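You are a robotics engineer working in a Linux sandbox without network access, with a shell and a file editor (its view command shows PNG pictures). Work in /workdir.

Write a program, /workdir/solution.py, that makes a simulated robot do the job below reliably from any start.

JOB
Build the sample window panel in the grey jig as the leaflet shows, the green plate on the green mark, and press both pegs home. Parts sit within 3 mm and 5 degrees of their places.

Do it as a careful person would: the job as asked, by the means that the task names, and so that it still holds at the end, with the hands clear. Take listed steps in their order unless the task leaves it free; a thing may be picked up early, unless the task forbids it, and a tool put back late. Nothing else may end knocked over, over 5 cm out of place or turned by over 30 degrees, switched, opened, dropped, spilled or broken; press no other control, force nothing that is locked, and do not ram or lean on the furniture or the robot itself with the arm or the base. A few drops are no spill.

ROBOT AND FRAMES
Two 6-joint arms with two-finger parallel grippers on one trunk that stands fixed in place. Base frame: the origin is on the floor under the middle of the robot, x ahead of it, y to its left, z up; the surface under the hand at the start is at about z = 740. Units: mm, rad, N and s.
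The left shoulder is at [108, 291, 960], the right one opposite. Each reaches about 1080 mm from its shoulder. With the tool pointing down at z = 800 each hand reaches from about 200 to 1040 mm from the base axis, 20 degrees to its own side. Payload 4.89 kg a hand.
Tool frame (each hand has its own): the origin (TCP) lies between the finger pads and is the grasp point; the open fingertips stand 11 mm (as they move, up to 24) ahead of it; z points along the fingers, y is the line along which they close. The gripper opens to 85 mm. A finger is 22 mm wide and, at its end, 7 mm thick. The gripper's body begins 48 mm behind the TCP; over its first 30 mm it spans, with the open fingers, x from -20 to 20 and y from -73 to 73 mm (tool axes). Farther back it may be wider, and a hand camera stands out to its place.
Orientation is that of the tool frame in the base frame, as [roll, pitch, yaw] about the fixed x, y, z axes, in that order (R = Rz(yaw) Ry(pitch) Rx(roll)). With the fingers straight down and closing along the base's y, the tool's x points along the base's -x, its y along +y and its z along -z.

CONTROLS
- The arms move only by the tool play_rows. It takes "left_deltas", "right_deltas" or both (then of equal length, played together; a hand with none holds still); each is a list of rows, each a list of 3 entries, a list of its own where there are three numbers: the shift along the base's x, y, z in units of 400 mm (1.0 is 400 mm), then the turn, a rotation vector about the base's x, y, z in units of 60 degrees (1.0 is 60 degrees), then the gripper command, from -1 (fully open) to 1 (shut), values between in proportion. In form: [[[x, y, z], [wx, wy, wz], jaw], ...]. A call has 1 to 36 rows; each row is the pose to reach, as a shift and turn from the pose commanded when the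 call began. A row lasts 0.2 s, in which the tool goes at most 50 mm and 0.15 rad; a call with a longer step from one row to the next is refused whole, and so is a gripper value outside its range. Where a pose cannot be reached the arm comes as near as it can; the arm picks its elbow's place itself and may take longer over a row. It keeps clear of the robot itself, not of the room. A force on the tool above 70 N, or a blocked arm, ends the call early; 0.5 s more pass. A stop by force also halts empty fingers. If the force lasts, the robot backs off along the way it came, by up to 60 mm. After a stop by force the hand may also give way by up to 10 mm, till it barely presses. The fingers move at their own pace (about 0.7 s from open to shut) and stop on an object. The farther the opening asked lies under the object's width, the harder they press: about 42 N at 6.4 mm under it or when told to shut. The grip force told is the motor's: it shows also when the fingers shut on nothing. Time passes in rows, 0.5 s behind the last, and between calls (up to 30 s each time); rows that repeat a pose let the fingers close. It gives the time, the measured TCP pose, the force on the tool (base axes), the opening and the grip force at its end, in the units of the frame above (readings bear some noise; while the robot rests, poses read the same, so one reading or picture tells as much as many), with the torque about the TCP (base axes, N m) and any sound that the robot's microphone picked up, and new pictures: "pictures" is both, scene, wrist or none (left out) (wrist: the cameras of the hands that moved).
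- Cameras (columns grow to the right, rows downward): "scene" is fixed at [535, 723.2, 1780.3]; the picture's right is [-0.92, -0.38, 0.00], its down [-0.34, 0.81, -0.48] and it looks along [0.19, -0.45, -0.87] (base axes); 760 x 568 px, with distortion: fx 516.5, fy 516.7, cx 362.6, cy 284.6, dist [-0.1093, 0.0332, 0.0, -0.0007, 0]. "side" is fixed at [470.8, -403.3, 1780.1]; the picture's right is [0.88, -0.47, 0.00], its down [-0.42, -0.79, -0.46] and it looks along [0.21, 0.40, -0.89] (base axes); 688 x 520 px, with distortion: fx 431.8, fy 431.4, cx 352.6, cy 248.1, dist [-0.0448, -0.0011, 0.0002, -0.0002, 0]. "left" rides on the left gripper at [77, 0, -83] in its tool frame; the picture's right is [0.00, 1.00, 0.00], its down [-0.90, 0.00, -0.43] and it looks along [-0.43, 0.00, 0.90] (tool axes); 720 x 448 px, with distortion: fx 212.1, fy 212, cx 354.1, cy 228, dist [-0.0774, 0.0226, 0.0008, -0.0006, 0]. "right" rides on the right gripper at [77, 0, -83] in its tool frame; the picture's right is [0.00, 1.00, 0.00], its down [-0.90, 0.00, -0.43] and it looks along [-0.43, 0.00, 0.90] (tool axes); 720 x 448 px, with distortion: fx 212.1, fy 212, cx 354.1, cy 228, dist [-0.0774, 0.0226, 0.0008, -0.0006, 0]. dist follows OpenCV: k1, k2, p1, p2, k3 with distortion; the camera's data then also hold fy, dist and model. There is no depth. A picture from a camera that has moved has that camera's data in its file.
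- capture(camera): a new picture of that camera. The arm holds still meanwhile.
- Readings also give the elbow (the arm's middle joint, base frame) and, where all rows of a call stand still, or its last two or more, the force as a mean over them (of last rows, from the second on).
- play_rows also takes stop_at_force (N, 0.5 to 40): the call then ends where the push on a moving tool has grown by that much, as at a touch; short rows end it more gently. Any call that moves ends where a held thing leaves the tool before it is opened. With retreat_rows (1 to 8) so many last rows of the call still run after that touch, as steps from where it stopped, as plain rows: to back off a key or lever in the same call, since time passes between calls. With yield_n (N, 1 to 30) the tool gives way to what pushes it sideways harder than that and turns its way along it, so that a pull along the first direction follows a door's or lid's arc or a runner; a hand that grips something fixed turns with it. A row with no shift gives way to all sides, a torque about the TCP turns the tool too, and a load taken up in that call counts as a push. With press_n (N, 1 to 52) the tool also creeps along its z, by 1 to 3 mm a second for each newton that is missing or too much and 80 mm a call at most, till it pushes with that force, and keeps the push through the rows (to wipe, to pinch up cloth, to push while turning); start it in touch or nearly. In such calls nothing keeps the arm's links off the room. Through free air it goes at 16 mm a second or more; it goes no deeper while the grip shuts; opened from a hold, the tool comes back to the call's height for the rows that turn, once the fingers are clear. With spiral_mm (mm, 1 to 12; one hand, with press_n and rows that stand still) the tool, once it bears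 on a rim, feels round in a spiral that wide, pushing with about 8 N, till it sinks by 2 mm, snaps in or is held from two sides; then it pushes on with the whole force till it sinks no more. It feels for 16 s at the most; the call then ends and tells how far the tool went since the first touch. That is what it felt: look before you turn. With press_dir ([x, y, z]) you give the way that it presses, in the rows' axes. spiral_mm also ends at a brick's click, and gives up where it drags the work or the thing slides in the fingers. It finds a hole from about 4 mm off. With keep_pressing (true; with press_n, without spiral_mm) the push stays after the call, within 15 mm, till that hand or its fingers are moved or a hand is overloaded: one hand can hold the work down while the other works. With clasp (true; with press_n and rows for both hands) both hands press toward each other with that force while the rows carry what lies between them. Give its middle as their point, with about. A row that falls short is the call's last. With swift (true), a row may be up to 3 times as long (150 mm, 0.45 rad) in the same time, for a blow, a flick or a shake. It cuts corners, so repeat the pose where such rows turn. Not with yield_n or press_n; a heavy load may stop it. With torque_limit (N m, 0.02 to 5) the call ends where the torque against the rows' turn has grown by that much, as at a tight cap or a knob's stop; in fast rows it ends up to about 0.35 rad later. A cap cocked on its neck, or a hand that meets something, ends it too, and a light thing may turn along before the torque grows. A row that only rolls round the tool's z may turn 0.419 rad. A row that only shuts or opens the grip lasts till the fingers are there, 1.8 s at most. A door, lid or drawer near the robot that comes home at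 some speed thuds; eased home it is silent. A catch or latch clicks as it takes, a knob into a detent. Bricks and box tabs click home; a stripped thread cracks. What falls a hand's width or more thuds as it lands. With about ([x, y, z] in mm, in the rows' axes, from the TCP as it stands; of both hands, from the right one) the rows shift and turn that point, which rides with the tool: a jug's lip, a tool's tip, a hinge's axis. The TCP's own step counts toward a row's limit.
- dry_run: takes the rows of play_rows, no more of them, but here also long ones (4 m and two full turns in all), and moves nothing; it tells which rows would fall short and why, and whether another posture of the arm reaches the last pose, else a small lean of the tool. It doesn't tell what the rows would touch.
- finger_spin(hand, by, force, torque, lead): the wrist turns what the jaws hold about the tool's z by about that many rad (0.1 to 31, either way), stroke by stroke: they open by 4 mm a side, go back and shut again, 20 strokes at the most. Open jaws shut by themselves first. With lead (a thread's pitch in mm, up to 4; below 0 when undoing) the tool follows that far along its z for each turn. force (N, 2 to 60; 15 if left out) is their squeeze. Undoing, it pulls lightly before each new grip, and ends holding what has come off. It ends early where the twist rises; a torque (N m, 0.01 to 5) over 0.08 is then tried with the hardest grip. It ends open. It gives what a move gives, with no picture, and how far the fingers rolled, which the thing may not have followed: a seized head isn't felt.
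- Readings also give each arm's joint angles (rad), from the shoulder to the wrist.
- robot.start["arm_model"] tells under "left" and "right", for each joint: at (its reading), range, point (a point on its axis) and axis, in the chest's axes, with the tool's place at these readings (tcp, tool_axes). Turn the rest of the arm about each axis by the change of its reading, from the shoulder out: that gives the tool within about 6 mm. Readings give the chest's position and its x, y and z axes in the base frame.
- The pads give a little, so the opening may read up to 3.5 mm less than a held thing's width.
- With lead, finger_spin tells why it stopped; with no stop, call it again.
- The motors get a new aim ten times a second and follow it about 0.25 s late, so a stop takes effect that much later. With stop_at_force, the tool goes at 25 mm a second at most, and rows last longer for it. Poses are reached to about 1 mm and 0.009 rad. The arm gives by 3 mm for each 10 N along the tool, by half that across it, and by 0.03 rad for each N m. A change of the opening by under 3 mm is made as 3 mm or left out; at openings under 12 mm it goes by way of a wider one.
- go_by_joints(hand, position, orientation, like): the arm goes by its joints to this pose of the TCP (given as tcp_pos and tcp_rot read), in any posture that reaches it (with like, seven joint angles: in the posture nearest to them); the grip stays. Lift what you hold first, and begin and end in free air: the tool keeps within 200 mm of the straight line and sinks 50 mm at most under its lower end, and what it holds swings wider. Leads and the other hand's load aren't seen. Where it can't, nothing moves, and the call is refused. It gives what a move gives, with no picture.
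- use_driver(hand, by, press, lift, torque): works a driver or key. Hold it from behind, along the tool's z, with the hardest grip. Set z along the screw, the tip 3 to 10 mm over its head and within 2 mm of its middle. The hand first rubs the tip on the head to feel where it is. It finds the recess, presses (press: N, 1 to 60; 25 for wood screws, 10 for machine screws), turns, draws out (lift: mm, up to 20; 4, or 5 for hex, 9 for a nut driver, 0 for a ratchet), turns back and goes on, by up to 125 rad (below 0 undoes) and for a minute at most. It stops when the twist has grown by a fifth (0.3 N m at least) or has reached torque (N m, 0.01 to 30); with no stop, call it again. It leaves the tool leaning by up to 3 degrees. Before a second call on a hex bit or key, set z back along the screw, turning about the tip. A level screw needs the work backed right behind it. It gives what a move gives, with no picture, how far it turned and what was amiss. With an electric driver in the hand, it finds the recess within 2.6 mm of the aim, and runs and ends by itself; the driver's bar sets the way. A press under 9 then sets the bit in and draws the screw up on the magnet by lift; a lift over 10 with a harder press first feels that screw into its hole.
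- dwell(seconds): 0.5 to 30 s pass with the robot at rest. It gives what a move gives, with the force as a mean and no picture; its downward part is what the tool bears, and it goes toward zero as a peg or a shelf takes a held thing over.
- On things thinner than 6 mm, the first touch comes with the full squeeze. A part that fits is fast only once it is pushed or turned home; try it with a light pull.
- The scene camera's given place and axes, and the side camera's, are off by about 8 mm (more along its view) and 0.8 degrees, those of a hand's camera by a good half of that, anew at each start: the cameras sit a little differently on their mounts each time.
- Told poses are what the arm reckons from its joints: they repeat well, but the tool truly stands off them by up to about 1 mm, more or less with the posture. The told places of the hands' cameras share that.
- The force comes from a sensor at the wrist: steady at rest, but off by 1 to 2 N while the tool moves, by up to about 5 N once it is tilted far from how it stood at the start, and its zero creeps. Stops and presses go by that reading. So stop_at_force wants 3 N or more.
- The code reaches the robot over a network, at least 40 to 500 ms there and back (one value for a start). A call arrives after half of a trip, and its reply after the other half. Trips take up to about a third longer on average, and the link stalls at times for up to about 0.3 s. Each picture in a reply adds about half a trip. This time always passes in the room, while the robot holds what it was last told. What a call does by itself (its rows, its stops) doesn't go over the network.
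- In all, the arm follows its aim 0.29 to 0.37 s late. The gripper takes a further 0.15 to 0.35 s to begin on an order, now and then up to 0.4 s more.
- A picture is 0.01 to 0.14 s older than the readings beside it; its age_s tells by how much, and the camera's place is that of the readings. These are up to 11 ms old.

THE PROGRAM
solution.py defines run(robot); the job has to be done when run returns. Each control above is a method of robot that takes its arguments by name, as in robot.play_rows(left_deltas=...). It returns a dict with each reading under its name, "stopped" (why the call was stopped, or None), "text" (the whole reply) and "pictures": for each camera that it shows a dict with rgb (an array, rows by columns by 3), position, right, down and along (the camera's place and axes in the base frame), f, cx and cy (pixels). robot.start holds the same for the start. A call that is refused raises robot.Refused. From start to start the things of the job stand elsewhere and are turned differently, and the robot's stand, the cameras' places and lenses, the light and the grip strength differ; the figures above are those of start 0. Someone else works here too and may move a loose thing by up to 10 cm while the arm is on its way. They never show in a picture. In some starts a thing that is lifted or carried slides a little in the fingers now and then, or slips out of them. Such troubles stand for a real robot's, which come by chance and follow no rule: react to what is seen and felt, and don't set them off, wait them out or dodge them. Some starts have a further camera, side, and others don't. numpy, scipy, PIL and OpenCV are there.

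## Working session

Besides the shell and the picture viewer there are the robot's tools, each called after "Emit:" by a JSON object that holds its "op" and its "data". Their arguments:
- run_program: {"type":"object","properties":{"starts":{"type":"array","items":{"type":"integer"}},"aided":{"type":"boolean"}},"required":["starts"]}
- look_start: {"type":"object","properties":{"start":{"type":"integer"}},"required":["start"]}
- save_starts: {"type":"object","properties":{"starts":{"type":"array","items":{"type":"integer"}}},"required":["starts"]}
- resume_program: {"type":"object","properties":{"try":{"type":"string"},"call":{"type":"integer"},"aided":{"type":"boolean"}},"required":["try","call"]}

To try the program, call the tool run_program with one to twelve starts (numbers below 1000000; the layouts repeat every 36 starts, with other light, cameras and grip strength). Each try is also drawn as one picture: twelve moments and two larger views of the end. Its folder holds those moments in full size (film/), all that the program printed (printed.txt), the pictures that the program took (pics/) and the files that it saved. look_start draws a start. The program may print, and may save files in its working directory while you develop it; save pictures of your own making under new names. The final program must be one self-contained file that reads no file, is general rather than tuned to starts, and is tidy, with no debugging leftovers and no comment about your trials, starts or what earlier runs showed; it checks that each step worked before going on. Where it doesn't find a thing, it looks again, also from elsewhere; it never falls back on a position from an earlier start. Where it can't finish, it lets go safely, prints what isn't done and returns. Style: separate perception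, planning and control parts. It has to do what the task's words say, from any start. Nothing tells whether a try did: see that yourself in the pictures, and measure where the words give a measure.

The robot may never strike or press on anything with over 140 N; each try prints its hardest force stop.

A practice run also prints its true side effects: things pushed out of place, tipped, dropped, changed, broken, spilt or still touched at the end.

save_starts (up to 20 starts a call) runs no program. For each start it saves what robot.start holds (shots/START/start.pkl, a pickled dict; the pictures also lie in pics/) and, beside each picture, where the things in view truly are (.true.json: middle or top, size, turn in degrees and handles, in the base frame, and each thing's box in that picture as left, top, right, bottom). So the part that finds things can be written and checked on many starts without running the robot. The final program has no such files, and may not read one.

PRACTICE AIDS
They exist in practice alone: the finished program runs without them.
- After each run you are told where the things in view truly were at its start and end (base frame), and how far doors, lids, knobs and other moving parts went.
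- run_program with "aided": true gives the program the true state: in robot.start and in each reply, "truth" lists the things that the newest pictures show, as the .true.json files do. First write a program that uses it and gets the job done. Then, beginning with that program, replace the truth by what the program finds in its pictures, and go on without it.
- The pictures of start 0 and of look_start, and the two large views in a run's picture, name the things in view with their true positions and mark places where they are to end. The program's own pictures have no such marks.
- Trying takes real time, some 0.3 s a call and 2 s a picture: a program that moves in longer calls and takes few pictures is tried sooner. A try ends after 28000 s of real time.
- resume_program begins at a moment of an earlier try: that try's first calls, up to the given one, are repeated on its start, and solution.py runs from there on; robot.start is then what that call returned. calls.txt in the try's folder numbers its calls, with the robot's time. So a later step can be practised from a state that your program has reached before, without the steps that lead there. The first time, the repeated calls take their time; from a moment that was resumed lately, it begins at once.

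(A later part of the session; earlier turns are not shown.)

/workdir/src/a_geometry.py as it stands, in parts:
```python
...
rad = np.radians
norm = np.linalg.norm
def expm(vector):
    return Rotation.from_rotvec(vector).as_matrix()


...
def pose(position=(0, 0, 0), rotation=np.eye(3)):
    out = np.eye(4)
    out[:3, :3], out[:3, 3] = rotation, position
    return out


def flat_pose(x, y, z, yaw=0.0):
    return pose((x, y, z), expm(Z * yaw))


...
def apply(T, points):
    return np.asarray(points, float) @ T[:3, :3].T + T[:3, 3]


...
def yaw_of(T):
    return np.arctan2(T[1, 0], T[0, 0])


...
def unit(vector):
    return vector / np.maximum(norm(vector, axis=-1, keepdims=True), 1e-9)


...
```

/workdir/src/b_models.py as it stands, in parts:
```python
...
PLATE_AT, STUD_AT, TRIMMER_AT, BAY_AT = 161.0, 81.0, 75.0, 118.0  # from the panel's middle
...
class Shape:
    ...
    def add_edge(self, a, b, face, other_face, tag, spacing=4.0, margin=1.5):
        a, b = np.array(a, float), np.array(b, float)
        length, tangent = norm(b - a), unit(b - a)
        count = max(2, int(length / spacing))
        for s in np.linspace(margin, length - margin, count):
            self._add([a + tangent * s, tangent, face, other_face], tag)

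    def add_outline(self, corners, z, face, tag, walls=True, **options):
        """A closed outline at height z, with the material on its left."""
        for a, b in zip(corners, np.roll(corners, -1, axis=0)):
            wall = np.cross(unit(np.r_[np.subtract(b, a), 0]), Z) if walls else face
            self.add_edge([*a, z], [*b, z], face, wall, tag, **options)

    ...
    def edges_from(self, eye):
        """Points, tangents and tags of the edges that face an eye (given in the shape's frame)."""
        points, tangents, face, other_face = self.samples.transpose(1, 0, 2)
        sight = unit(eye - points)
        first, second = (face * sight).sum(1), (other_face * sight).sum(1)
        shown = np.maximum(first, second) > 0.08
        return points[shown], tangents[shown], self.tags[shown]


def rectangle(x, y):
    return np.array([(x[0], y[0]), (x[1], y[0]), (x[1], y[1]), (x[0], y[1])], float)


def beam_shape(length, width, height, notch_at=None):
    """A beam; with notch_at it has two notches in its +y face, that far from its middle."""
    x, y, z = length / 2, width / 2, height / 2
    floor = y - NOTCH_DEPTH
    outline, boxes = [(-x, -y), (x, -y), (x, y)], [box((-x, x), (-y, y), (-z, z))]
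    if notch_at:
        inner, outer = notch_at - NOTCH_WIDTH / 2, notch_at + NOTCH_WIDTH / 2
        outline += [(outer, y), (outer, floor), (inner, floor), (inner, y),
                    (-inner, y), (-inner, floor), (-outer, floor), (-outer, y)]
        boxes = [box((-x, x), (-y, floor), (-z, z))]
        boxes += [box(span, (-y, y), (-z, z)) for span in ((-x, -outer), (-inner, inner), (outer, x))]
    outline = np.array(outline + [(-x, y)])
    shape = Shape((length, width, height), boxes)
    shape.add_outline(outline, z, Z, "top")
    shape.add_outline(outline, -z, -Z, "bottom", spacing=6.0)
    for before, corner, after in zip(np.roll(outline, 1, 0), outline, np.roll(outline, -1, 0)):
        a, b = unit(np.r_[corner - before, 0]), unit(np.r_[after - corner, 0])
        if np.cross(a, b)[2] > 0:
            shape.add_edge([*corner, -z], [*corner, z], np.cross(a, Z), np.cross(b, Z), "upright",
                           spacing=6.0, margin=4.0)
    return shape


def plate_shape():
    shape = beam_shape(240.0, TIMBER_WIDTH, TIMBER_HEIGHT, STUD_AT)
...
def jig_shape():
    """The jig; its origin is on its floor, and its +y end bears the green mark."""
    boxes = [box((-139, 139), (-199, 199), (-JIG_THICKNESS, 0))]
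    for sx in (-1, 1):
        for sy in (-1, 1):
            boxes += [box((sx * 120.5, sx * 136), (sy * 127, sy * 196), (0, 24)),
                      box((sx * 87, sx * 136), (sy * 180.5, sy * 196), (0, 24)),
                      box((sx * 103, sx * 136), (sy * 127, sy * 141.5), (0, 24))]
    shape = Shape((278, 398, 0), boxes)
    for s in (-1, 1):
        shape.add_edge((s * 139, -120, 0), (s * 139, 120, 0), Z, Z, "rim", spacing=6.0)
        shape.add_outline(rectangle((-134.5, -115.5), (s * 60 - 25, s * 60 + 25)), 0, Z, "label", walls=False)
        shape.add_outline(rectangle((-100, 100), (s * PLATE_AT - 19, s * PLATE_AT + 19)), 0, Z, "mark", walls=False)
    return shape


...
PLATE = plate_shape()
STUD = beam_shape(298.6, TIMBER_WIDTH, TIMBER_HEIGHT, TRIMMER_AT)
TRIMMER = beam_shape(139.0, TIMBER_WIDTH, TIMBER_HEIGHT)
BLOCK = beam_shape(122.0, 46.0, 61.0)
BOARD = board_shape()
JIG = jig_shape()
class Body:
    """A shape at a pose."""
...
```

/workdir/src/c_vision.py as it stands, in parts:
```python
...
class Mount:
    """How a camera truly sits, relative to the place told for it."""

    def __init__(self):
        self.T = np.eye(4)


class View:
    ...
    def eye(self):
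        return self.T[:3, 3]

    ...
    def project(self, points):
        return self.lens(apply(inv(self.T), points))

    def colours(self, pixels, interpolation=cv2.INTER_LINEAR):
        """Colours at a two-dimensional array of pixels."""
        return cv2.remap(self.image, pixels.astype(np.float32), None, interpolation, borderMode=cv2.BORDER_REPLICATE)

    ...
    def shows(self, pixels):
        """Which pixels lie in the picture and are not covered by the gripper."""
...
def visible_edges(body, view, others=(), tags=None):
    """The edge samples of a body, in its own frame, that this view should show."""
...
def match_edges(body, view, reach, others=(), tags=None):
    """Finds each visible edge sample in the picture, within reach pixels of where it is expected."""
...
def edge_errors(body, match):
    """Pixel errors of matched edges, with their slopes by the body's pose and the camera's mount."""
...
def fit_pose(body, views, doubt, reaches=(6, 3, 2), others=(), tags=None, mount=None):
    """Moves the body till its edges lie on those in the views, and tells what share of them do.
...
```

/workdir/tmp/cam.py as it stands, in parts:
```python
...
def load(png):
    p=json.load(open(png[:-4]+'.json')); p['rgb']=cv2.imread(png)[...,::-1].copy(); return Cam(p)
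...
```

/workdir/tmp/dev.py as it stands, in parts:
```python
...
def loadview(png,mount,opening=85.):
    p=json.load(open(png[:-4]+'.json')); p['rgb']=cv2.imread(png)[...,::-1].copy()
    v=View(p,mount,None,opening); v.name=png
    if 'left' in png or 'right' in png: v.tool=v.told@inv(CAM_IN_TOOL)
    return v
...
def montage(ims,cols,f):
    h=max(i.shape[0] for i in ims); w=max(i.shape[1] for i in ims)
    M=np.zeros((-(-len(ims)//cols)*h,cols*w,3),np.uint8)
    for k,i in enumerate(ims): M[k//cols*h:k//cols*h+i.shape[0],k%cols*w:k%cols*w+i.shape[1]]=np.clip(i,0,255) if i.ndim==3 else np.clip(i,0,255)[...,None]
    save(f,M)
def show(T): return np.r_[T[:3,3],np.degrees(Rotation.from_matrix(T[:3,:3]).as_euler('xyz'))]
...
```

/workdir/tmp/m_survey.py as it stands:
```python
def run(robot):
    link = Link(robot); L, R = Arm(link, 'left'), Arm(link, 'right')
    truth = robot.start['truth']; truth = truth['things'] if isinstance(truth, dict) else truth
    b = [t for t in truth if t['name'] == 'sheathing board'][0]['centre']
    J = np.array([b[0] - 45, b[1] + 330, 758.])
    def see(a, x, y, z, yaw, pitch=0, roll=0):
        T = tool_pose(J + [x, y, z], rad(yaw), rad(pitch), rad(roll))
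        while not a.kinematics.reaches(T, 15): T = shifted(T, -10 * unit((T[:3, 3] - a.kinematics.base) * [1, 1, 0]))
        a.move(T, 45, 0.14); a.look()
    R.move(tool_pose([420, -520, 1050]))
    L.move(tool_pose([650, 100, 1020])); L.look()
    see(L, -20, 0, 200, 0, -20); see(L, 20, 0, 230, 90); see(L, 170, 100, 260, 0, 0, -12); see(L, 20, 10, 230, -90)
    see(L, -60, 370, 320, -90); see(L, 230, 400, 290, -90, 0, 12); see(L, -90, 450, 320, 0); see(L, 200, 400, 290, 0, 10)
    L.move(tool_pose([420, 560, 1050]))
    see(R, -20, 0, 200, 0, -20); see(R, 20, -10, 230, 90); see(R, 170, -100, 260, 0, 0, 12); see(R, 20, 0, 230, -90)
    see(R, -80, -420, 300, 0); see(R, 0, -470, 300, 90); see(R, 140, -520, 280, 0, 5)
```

```bash
cd /workdir
cd tmp; cat > t2.py <<'E'
exec(open('dev.py').read())
import re
def truth(s):
    T={}
    for f in glob.glob(f'../shots/{s%36}/pics/*.true.json'):
        for t in json.load(open(f))['things']: T[(t['name'],tuple(t['centre']))]=t
    return list(T.values())
def jig_true(s):
    b=[t for t in truth(s) if t['name']=='sheathing board'][0]['centre']; return np.array([b[0]-45,b[1]+330,758.])
STARTS=[1,2,3,4,6,7,11,17,18,19,28,33]
def load_survey(s):
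    out={}
    for side in('left','right'):
        M=Mount(); out[side]=[loadview(f,M) for f in sorted(glob.glob(f'../runs/007_start{s}/pics/*_{side}.png')) if '/000_' not in f]
    return out
def calibrated(s):
    V=load_survey(s); J={}
    for side in V:
        vs=V[side][:5] if side=='left' else V[side][:4]
        jig=Body(JIG,flat_pose(*jig_true(s)))
        sh=fit_pose(jig,vs,[8,8,2,.003,.003,.05],(14,10,6,4,2,2),mount=vs[0].mount); J[side]=jig
        jig.share=sh
    return V,J
if __name__=='__main__':
  ims=[]
  for s in STARTS:
    V,J=calibrated(s)
    for side in V: print(s,side,'%.2f'%J[side].share,show(J[side].T)-np.r_[jig_true(s),0,0,0],show(V[side][0].mount.T))
    if s in(1,7,18):
        j=jig_true(s); xs=np.arange(j[0]+480,j[0]-350,-2.5); ys=np.arange(j[1]+720,j[1]-720,-2.5)
        P=np.stack(np.broadcast_arrays(xs[:,None],ys[None,:],803.),-1); S=[]
        for v in V['left']+V['right']:
            uv=v.project(P); c=v.colours(uv); ok=v.shows(uv)&(unit(v.eye-P)[...,2]>0.55); c[~ok]=np.nan; S.append(c)
        S=np.array(S)
        ims+=[np.nan_to_num(np.nanmean(S,0)),np.nan_to_num(np.nanmin(S,0)),np.isfinite(S[...,0]).sum(0)*30.]
  montage(ims,3,'a.png')
E
python3 t2.py 2>/dev/null
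```

```text
1 left 0.92 [-0.27 -1.03  0.46 -0.08  0.07 -0.03] [-0.8  -4.66 -2.41  0.29  0.11 -0.04]
1 right 0.97 [ 2.27 -0.49  0.53 -0.1  -0.07 -0.04] [ 0.77 -3.81 -0.66 -0.26  0.63 -0.05]
2 left 0.97 [ 1.2  -0.4   0.09 -0.07  0.04 -0.11] [-0.41  2.94 -0.1   0.14 -0.18 -0.18]
2 right 0.94 [-1.07 -0.84  0.4  -0.11 -0.02 -0.08] [ 0.86  3.19  3.06 -0.25  0.3  -0.16]
3 left 0.98 [-0.18 -1.54 -0.15 -0.12  0.05  0.08] [-6.72  4.54 -2.14 -0.4   0.11 -0.12]
3 right 0.92 [-1.02  0.61  0.69 -0.09  0.02 -0.11] [ 0.67 -2.28  5.9  -0.05 -0.34  0.38]
4 left 0.94 [0.96 0.77 0.76 0.02 0.05 0.03] [ 0.67  2.76 -3.8  -0.25  0.19 -0.82]
4 right 0.96 [ 0.61 -1.07  0.67 -0.06 -0.08 -0.1 ] [-1.02  0.24  1.01 -0.39 -0.46 -0.11]
6 left 0.97 [-0.47  0.96 -0.48 -0.07  0.06 -0.  ] [-0.76  0.86 -4.72 -0.   -0.56  0.29]
6 right 0.97 [ 0.06 -1.68 -0.29 -0.02 -0.01  0.02] [ 6.   -0.4  -2.4   0.09  0.08  0.47]
7 left 0.98 [-0.54 -2.33  0.65 -0.12  0.01  0.01] [ 4.13  5.97 -4.64  0.33  0.12  0.13]
7 right 0.97 [ 0.75  0.87  0.31 -0.08  0.02 -0.17] [ 0.2   0.07 10.02  0.13 -0.11  0.19]
11 left 0.97 [ 0.11 -0.2  -0.56 -0.1   0.05 -0.08] [ 0.73 -4.54 -6.41  0.05  0.24 -0.15]
11 right 0.96 [ 0.08 -1.89  0.61 -0.11 -0.05 -0.09] [-3.12  5.29  8.06 -0.22  0.34 -0.34]
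17 left 0.98 [-1.31 -0.18 -0.12 -0.11  0.08 -0.  ] [ 0.5  -1.9   4.31 -0.3   0.19  0.28]
17 right 0.92 [ 0.57 -1.31  0.39 -0.09  0.   -0.03] [-0.43  0.05 -6.74  0.37  0.34 -0.12]
18 left 0.96 [ 0.7   1.39  0.46 -0.09 -0.    0.04] [-2.88  2.5  -6.22  0.13  0.2  -0.67]
18 right 0.97 [-0.58 -1.97 -0.12 -0.05  0.    0.06] [-3.74  3.51 -3.63  0.5   0.45  0.04]
19 left 0.97 [-0.13 -0.34 -0.16 -0.14  0.05  0.06] [-0.08  2.32 -3.15 -0.25  0.22 -0.35]
19 right 0.96 [ 1.9   0.06 -0.15 -0.11 -0.02 -0.08] [-0.61 -0.73 -4.14 -0.11 -0.37 -0.29]
28 left 0.95 [-0.3  -0.04 -0.89 -0.09  0.05  0.03] [ 0.97 -0.15  7.25 -0.02  0.14 -0.75]
28 right 0.97 [-0.53 -1.93  0.11 -0.16  0.02 -0.07] [ 1.03 -1.37  6.51  0.01  0.12  0.17]
33 left 0.93 [ 0.79 -1.05 -0.78 -0.06 -0.01 -0.05] [ 1.55 -0.36 -3.69 -0.15  0.18 -0.1 ]
33 right 0.95 [-1.94  0.07  0.78 -0.11  0.   -0.03] [ 0.37  0.12 -2.5  -0.05  0.3  -0.21]
```

View /workdir/tmp/a.png

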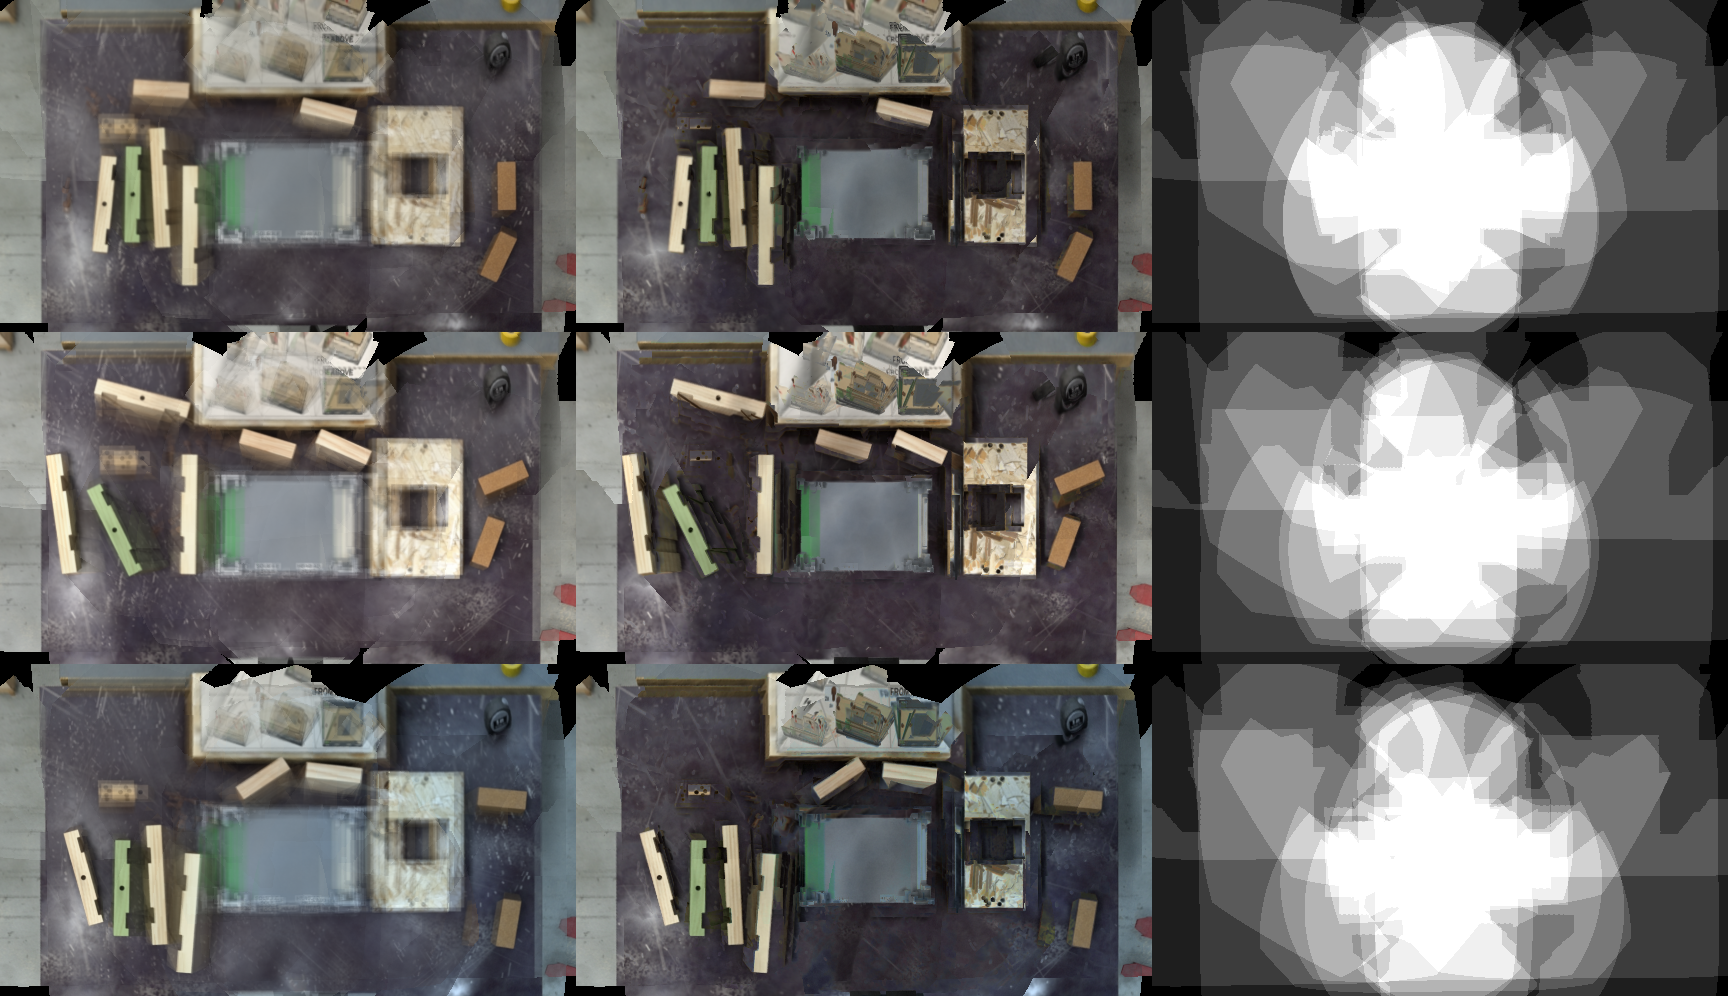

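```bash
cd /workdir/tmp; cat > t3.py <<'E'
__name__='x'; exec(open('t2.py').read())
ext=jig_shape()
for s_ in(-1,1):
    ext.add_outline(rectangle((-75,75),(s_*191-6,s_*191+6)),0,Z,'strip',walls=False)
    ext.add_edge((80*s_,199*s_,0),(-80*s_,199*s_,0),Z,Z,'end')
A=[];C={}
for s in STARTS:
    V=load_survey(s)
    for side in V:
        vs=V[side][:5] if side=='left' else V[side][:4]
        jig=Body(JIG,flat_pose(*jig_true(s)))
        fit_pose(jig,vs,[8,8,2,.00001,.00001,.05],(14,10,6,4,2,2),mount=vs[0].mount)
        b=Body(ext,jig.T); D={}
        for v in vs:
            m=match_edges(b,v,2)
            e,J=edge_errors(b,m)
            for p,t,g,ee,w,j in zip(m['points'],m['tangents'],m['tags'],e,m['weight'],J):
                ax=0 if abs(t[1])>.5 else 1; k=j[ax]
                if w<.3 or abs(k)<.4: continue
                D.setdefault((str(g),int(np.sign(p[1])) if g!='rim' else 0,'xy'[ax],round(float(p[ax]),1)),[]).append(p[ax]-ee/k)
        A.append({k:np.median(x) for k,x in D.items()})
        if s in(1,7,18,33):
            g=np.stack(np.meshgrid(np.linspace(-90,90,9),np.linspace(-110,110,9),[0.]),-1)[:,:,0]
            print(s,side,*[np.round(np.median(v.colours(v.project(apply(jig.T,g)))[v.shows(v.project(apply(jig.T,g)))],0)) for v in V[side][:6] if v.shows(v.project(apply(jig.T,g))).sum()>5])
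for k in sorted(set().union(*A)):
    x=[a[k] for a in A if k in a]; print(k,len(x),'%.2f +- %.2f'%(np.mean(x),np.std(x)))
E
python3 t3.py
```

```text
1 left [113. 121. 126.] [108. 115. 120.] [107. 114. 117.] [123. 132. 136.] [110. 118. 122.] [128. 136. 140.]
1 right [138. 143. 149.] [137. 142. 148.] [124. 129. 134.] [127. 134. 139.] [135. 141. 147.] [124. 129. 133.]
7 left [117. 125. 133.] [121. 128. 136.] [115. 121. 129.] [134. 140. 148.] [120. 126. 134.] [143. 151. 159.]
7 right [164. 170. 177.] [157. 162. 169.] [171. 176. 184.] [144. 149. 155.] [168. 175. 181.] [157. 163. 168.]
18 left [146. 157. 164.] [104. 113. 120.] [100. 108. 114.] [113. 123. 132.] [107. 116. 123.] [123. 134. 142.]
18 right [130. 158. 185.] [126. 154. 179.] [109. 132. 154.] [105. 128. 151.] [115. 140. 163.] [113. 138. 160.]
33 left [137. 144. 157.] [107. 112. 123.] [116. 121. 133.] [113. 118. 129.] [105. 111. 122.] [132. 139. 152.]
33 right [136. 137. 138.] [142. 143. 145.] [142. 144. 145.] [130. 133. 134.] [140. 142. 144.] [143. 145. 146.]
('end', -1, 'y', -199.0) 24 -197.73 +- 0.18
('end', 1, 'y', 199.0) 24 199.38 +- 0.18
('label', -1, 'x', -134.5) 24 -134.72 +- 0.30
('label', -1, 'x', -115.5) 24 -115.67 +- 0.19
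('label', -1, 'y', -85.0) 24 -85.19 +- 0.17
('label', -1, 'y', -35.0) 24 -34.46 +- 0.17
('label', 1, 'x', -134.5) 24 -134.73 +- 0.27
('label', 1, 'x', -115.5) 24 -115.64 +- 0.17
('label', 1, 'y', 35.0) 24 35.04 +- 0.21
('label', 1, 'y', 85.0) 24 85.68 +- 0.17
('mark', -1, 'x', -100.0) 24 -100.11 +- 0.11
('mark', -1, 'x', 100.0) 24 100.21 +- 0.07
('mark', -1, 'y', -180.0) 24 -179.73 +- 0.10
('mark', -1, 'y', -142.0) 24 -142.44 +- 0.13
('mark', 1, 'x', -100.0) 24 -99.84 +- 0.09
('mark', 1, 'x', 100.0) 24 99.43 +- 0.17
('mark', 1, 'y', 142.0) 24 142.26 +- 0.10
('mark', 1, 'y', 180.0) 24 179.09 +- 0.24
('rim', 0, 'x', -139.0) 24 -138.87 +- 0.10
('rim', 0, 'x', 139.0) 24 139.08 +- 0.05
('strip', -1, 'x', -75.0) 24 -75.12 +- 0.12
('strip', -1, 'x', 75.0) 24 75.24 +- 0.09
('strip', -1, 'y', -197.0) 24 -197.72 +- 0.20
('strip', -1, 'y', -185.0) 24 -184.75 +- 0.17
('strip', 1, 'x', -75.0) 24 -74.89 +- 0.12
('strip', 1, 'x', 75.0) 24 74.68 +- 0.34
('strip', 1, 'y', 185.0) 24 185.66 +- 0.13
('strip', 1, 'y', 197.0) 24 199.20 +- 0.24
```

```bash
cd /workdir; python3 - <<'E'
s=open('src/b_models.py').read()
a=s.index("        shape.add_outline(rectangle((-134.5"); b=s.index("    return shape\n\n\ndef finger_tip")
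s=s[:a]+'''        shape.add_outline(rectangle((-134.7, -115.7), (s * 60 - 25.3, s * 60 + 25.3)), 0, Z, "label", walls=False)
    shape.add_outline(rectangle((-99.8, 99.5), (142.0, 178.8)), 0, Z, "mark", walls=False)
    shape.add_outline(rectangle((-100.1, 100.2), (-180.0, -142.7)), 0, Z, "mark", walls=False)
'''+s[b:]
open('src/b_models.py','w').write(s)
s=open('src/c_vision.py').read()
s=s.replace('''    """How a camera truly sits, relative to the place told for it."""

    def __init__(self):
        self.T = np.eye(4)
''','''    """How a camera truly sits, relative to the place told for it, and what undoes its colour cast."""

    def __init__(self):
        self.T = np.eye(4)
        self.balance = np.ones(3, np.float32)
''')
open('src/c_vision.py','w').write(s)
E
cat > src/d_search.py <<'E'
# ======================================================================================
# Perception: searching the bench
# ======================================================================================

JIG_GREY = np.array([0.945, 1.0, 1.055])


def colours_at(view, points):
    """Balanced colours that a view shows at a two-dimensional array of points; NaN where it shows none."""
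    pixels = view.project(points)
    colours = view.colours(pixels) * view.mount.balance
    colours[~view.shows(pixels) | (unit(view.eye - points)[..., 2] < 0.5)] = np.nan
    return colours


def patch(body, x, y, z, count=7):
    """A grid of points on a body."""
    grid = np.meshgrid(np.linspace(*x, count), np.linspace(*y, count), [z])
    return apply(body.T, np.stack(grid, -1)[:, :, 0])


def median_colour(views, points):
    colours = np.concatenate([colours_at(view, points).reshape(-1, 3) for view in views])
    colours = colours[np.isfinite(colours[:, 0])]
    return np.median(colours, axis=0) if len(colours) else np.zeros(3)


def balance_colours(mount, views, jig):
    grey = median_colour(views, patch(jig, (-90, 90), (-110, 110), 0))
    mount.balance = (mount.balance * JIG_GREY * grey.mean() / grey).astype(np.float32)


def hues(colours):
    """How warm and how green colours are."""
    red, green, blue = np.moveaxis(colours, -1, 0)
    total = red + green + blue + 10
    return (red - blue) / total, (green - red) / total


def material_of(colour):
    warm, green = hues(colour)
    if green > 0.025:
        return "green" if warm > 0.02 else "paint"
    if warm > 0.15 and green < -0.07:
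        return "brown"
    return "pine" if warm > 0.015 else "other"


def woodiness(colours):
    """Brightness, dimmed where the colour is too cool for wood or cork."""
    return colours.max(-1) * np.clip((hues(colours)[0] + 0.02) / 0.04, 0.3, 1)


def greenness(colours):
    return 600 * np.clip(hues(colours)[1], 0, 0.3)


class PlaneMap:
    """What all views agree on in a level plane: each cell holds the lowest value that any of them shows."""

    def __init__(self, views, z, area, feature, cell=2.5):
        self.corner, self.cell, self.z = np.array([area[0][0], area[1][0]]), cell, z
        xs, ys = np.arange(*area[0], cell), np.arange(*area[1], cell)
        points = np.stack(np.broadcast_arrays(xs[:, None], ys[None, :], z), -1)
        self.values = np.full(points.shape[:2], np.nan, np.float32)
        for view in views:
            self.values = np.fmin(self.values, feature(colours_at(view, points)))

    def search(self, inside, outside, spacing, most, turn_step=rad(3)):
        """Poses at which all inside strips are high and all outside strips low, best first.

        Strips are (x range, y range) in the frame of the thing sought, which may be turned by half a turn.
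        """
        strips = [np.stack(np.meshgrid(*[np.linspace(*span, int(np.clip(np.ptp(span) / 8, 2, 8))) for span in strip]),
                           -1).reshape(-1, 2) for strip in inside + outside]
        starts, sizes = np.cumsum([0] + [len(s) for s in strips[:-1]]), np.array([len(s) for s in strips])
        samples = np.concatenate(strips)
        border = int(norm(samples, axis=1).max() / self.cell) + 2
        seen = np.pad(np.isfinite(self.values), border).astype(np.float32)
        values = np.pad(np.nan_to_num(self.values), border).astype(np.float32)
        solid = norm(samples[:starts[len(inside)]], axis=1).min() < 30
        likely = cv2.blur(values, (5, 5)) > 45 if solid else np.pad(np.ones(self.values.shape, bool), border)
        rows, columns = np.nonzero(likely & (seen > 0))
        if not solid:
            rows, columns = (v[(rows % 2 == 0) & (columns % 2 == 0)] for v in (rows, columns))
        centres = rows * values.shape[1] + columns
        best, best_yaw = np.zeros(len(centres)), np.zeros(len(centres))
        for yaw in np.arange(0, np.pi, turn_step):
            offsets = np.rint(samples @ expm(Z * yaw)[:2, :2].T / self.cell).astype(int) @ [values.shape[1], 1]
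            cells = centres[:, None] + offsets
            counts = np.add.reduceat(seen.ravel()[cells], starts, axis=1)
            means = np.add.reduceat(values.ravel()[cells], starts, axis=1) / np.maximum(counts, 1)
            high, low = means[:, :len(inside)], means[:, len(inside):]
            score = 0.7 * (high.min(1) - low.max(1)) + 0.3 * (high.mean(1) - low.mean(1))
            score = score / (high.mean(1) + 40) * ((counts / sizes).min(1) > 0.3)
            best, best_yaw = np.maximum(best, score), np.where(score > best, yaw, best_yaw)
        places = (np.c_[rows, columns] - border) * self.cell + self.corner
        found = []
        while len(found) < most and len(best) and best.max() > 0.08:
            i = best.argmax()
            found.append(flat_pose(*places[i], self.z, best_yaw[i]))
            self.last_scores = getattr(self, "last_scores", []) + [best[i]]
            best[norm(places - places[i], axis=1) < spacing] = 0
        return found

    def rectangles(self, length, width, most):
        """Poses of bright rectangles of this size."""
        x, y = length / 2, width / 2
        cuts = np.linspace(-x + 5, x - 5, 5)
        inside = [((a, b), (-y + 9, y - 9)) for a, b in zip(cuts, cuts[1:])]
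        inside += [((-x + 5, x - 5), (s * (y - 6), s * (y - 4))) for s in (-1, 1)]
        inside += [((s * (x - 8), s * (x - 4)), (-y + 6, y - 6)) for s in (-1, 1)]
        outside = [((-x, x), (s * (y + 4), s * (y + 8))) for s in (-1, 1)]
        outside += [((s * (x + 4), s * (x + 9)), (-y + 4, y - 4)) for s in (-1, 1)]
        return self.search(inside, outside, 30, most)

    def boards(self, most):
        inside = [((s * 70, s * 172), (-92, 92)) for s in (-1, 1)] + [((-60, 60), (s * 68, s * 93)) for s in (-1, 1)]
        outside = [((-170, 170), (s * 106, s * 112)) for s in (-1, 1)]
        outside += [((s * 186, s * 192), (-90, 90)) for s in (-1, 1)] + [((-48, 48), (-54, 54))]
        return self.search(inside, outside, 40, most)


def find_jig(views, floor_z):
    """The jig as these views show it, or None."""
    plane = PlaneMap(views, floor_z, ((300, 1150), (-500, 700)), greenness)
    best, best_share = None, 0.45
    for mark in plane.rectangles(200, 37, 3):
        for yaw in (0, np.pi):
            jig = Body(JIG, mark @ flat_pose(0, 0, 0, yaw) @ pose((0, -PLATE_AT, 0)))
            share = fit_pose(jig, views, [20, 20, 20, 0.02, 0.02, 0.1], (12, 8, 5, 3, 2))
            if share > best_share and len(visible_edges(jig, views[-1])[0]) > 150:
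                best, best_share = jig, share
    return best


def calibrate(mount, views, jig):
    """Fits a hand camera's mount and the jig's pose to views of the jig from several sides."""
    jig.T = flat_pose(*jig.T[:3, 3], yaw_of(jig.T))
    share = fit_pose(jig, views, [10, 10, 10, 0.002, 0.002, 0.05], (14, 10, 6, 4, 2, 2), mount=mount)
    balance_colours(mount, views, jig)
    return share


E
cd tmp; cat > t4.py <<'E'
__name__='x'; exec(open('t2.py').read())
KINDS={'sole plate':PLATE,'head plate':PLATE,'wall stud':STUD,'window trimmer':TRIMMER,'insulation block':BLOCK,'sheathing board':BOARD}
for s in STARTS:
    V=load_survey(s); t=time.time()
    jig=find_jig(V['left'][:1],758); j=jig_true(s); d0=show(jig.T)-np.r_[j,0,0,0]
    jr=Body(JIG,jig.T)
    a=calibrate(V['left'][0].mount,V['left'][:5],jig); b=calibrate(V['right'][0].mount,V['right'][:4],jr)
    print(s,d0,show(jig.T)-np.r_[j,0,0,0],show(jr.T)-np.r_[j,0,0,0],'%.2f %.2f t%.1f'%(a,b,time.time()-t))
    vs=V['left']+V['right']; area=((j[0]-350,j[0]+460),(j[1]-680,j[1]+680)); T=truth(s)
    top=PlaneMap(vs,802.5,area,woodiness); low=PlaneMap(vs,781,area,woodiness)
    for nm,sh in(('plate',PLATE),('stud',STUD),('trimmer',TRIMMER),('block',BLOCK),('board',BOARD)):
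        pm=low if sh is BOARD else top; pm.last_scores=[]; t=time.time()
        c=pm.boards(2) if sh is BOARD else pm.rectangles(*sh.size[:2],4); out=[]
        for P,sc in zip(c,pm.last_scores):
            d=min(norm(P[:2,3]-x['centre'][:2]) for x in T if nm in x['name'])
            col=median_colour(vs,patch(Body(sh,P),(-50,50),(-9,9),0) if sh is not BOARD else patch(Body(sh,P),(70,150),(-80,80),0))
            out.append('%.2f d%.0f %s%s'%(sc,d,material_of(col),'(%.2f,%.2f)'%hues(col) if d<10 else ''))
        if s in (1,7,18,19): print('    ',nm,'%.1fs'%(time.time()-t),' | '.join(out))
        else: print('    ',nm,' '.join(o.split('(')[0] for o in out),end=';')
    print()
E
python3 t4.py 2>&1
```

```text
1 [ 6.88 -0.58  0.56 -0.32 -0.16 -0.08] [-0.28 -0.84  0.15 -0.06  0.01  0.04] [ 2.33 -0.2   0.97 -0.03 -0.07 -0.06] 0.94 0.97 t0.3
     plate 2.6s 0.55 d2 pine(0.07,-0.02) | 0.55 d4 green(0.06,0.04) | 0.23 d150 pine | 0.21 d396 pine
     stud 2.7s 0.58 d2 pine(0.06,-0.01) | 0.58 d1 pine(0.09,-0.03) | 0.34 d73 green | 0.20 d160 pine
     trimmer 2.2s 0.60 d2 pine(0.08,-0.03) | 0.49 d2 pine(0.10,-0.05) | 0.24 d259 pine | 0.23 d325 pine
     block 2.3s 0.59 d3 brown(0.21,-0.10) | 0.53 d3 brown(0.21,-0.10) | 0.25 d483 pine | 0.22 d899 pine
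     board 3.3s 0.65 d0 pine(0.06,-0.02) | 0.16 d40 pine

2 [-0.41  1.46 -1.11  0.08  0.04 -0.23] [ 1.28 -0.09  0.18 -0.03  0.01 -0.01] [-1.02 -0.6   0.44 -0.07 -0.01 -0.09] 0.97 0.95 t0.3
     plate 0.58 d4 green 0.56 d3 pine 0.25 d101 pine 0.21 d264 pine;     stud 0.62 d4 pine 0.52 d1 pine 0.20 d109 green 0.19 d146 pine;     trimmer 0.67 d2 pine 0.53 d2 pine 0.25 d265 pine 0.24 d411 pine;     block 0.55 d4 brown 0.43 d6 brown 0.26 d437 pine 0.25 d617 pine;     board 0.69 d0 pine 0.19 d711 pine;
3 [-6.12  4.48 -4.64 -0.09  0.44 -0.07] [-0.09 -1.16 -0.19 -0.05  0.05  0.05] [-1.01  0.83  0.79 -0.05 -0.02 -0.1 ] 0.97 0.95 t0.4
     plate 0.54 d2 pine 0.53 d3 green 0.20 d149 pine 0.18 d394 pine;     stud 0.58 d1 pine 0.57 d2 pine 0.29 d89 green 0.27 d217 pine;     trimmer 0.58 d2 pine 0.51 d2 pine 0.26 d233 pine 0.25 d352 pine;     block 0.53 d0 brown 0.51 d5 brown 0.27 d432 pine 0.26 d730 pine;     board 0.63 d0 pine 0.12 d41 pine;
4 [-1.85 -0.18 -4.81  0.17  0.33 -0.79] [0.99 0.99 0.87 0.02 0.02 0.06] [ 0.67 -0.86  0.91  0.02 -0.07 -0.11] 0.96 0.97 t0.4
     plate 0.55 d0 pine 0.54 d4 green 0.22 d72 pine 0.21 d401 other;     stud 0.56 d1 pine 0.52 d0 pine 0.25 d84 green 0.20 d308 pine;     trimmer 0.64 d1 pine 0.61 d2 pine 0.24 d239 pine 0.24 d440 pine;     block 0.55 d1 brown 0.55 d2 brown 0.29 d672 pine 0.28 d458 pine;     board 0.68 d0 pine 0.16 d41 pine;
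6 [ 1.54  4.96 -5.55  0.44  0.03  0.53] [-0.42  1.28 -0.04 -0.01  0.02 -0.05] [ 0.14 -1.41  0.09  0.03 -0.    0.01] 0.97 0.97 t0.3
     plate 0.54 d3 green 0.45 d1 pine 0.27 d164 pine 0.22 d451 pine;     stud 0.59 d2 pine 0.59 d2 pine 0.18 d432 pine 0.18 d85 pine;     trimmer 0.66 d0 pine 0.62 d0 pine 0.25 d465 pine 0.23 d338 green;     block 0.55 d3 brown 0.46 d4 brown 0.27 d407 pine 0.23 d710 pine;     board 0.65 d0 pine 0.13 d40 pine;
7 [-1.89 -7.24 -4.99 -0.17 -0.19  0.07] [-0.5  -2.09  0.69 -0.03 -0.   -0.01] [ 0.84  1.16  0.62 -0.01  0.02 -0.19] 0.98 0.97 t0.4
     plate 3.0s 0.57 d2 green(0.06,0.04) | 0.44 d2 pine(0.08,-0.03) | 0.27 d202 pine | 0.22 d268 pine
     stud 3.1s 0.54 d0 pine(0.05,-0.01) | 0.49 d1 pine(0.08,-0.02) | 0.20 d123 green | 0.19 d489 pine
     trimmer 2.7s 0.71 d2 pine(0.07,-0.03) | 0.57 d3 pine(0.10,-0.04) | 0.25 d440 green | 0.24 d441 green
     block 2.7s 0.61 d2 brown(0.20,-0.10) | 0.58 d2 brown(0.20,-0.10) | 0.30 d408 pine | 0.29 d597 pine
     board 3.1s 0.62 d0 pine(0.05,-0.01) | 0.21 d707 pine

11 [ 6.9  -2.43 -3.92 -0.19  0.03 -0.33] [ 0.15  0.06 -0.42 -0.02  0.02 -0.04] [ 0.16 -1.59  0.76 -0.09 -0.03 -0.1 ] 0.98 0.96 t0.3
     plate 0.55 d2 pine 0.46 d1 green 0.24 d256 pine 0.22 d352 pine;     stud 0.59 d2 pine 0.39 d1 pine 0.21 d172 pine 0.18 d183 pine;     trimmer 0.57 d3 pine 0.49 d2 pine 0.28 d182 pine 0.23 d494 pine;     block 0.55 d2 brown 0.50 d3 brown 0.31 d625 pine 0.25 d751 pine;     board 0.63 d0 pine 0.19 d755 pine;
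17 [-3.39 -1.95  4.52 -0.41  0.44  0.15] [-1.25  0.07  0.1  -0.02  0.04 -0.03] [ 0.55 -1.05  0.26 -0.06 -0.01 -0.01] 0.97 0.93 t0.3
     plate 0.55 d2 green 0.45 d0 pine 0.24 d253 pine 0.21 d94 pine;     stud 0.57 d1 pine 0.56 d0 pine 0.35 d73 green 0.21 d143 pine;     trimmer 0.67 d3 pine 0.56 d3 pine 0.24 d335 pine 0.23 d307 pine;     block 0.57 d1 brown 0.48 d2 brown 0.23 d869 pine 0.22 d551 pine;     board 0.65 d0 pine 0.16 d40 pine;
Traceback (most recent call last):
  File "/workdir/tmp/t4.py", line 5, in <module>
    jig=find_jig(V['left'][:1],758); j=jig_true(s); d0=show(jig.T)-np.r_[j,0,0,0]
                                                            ^^^^^
AttributeError: 'NoneType' object has no attribute 'T'
```

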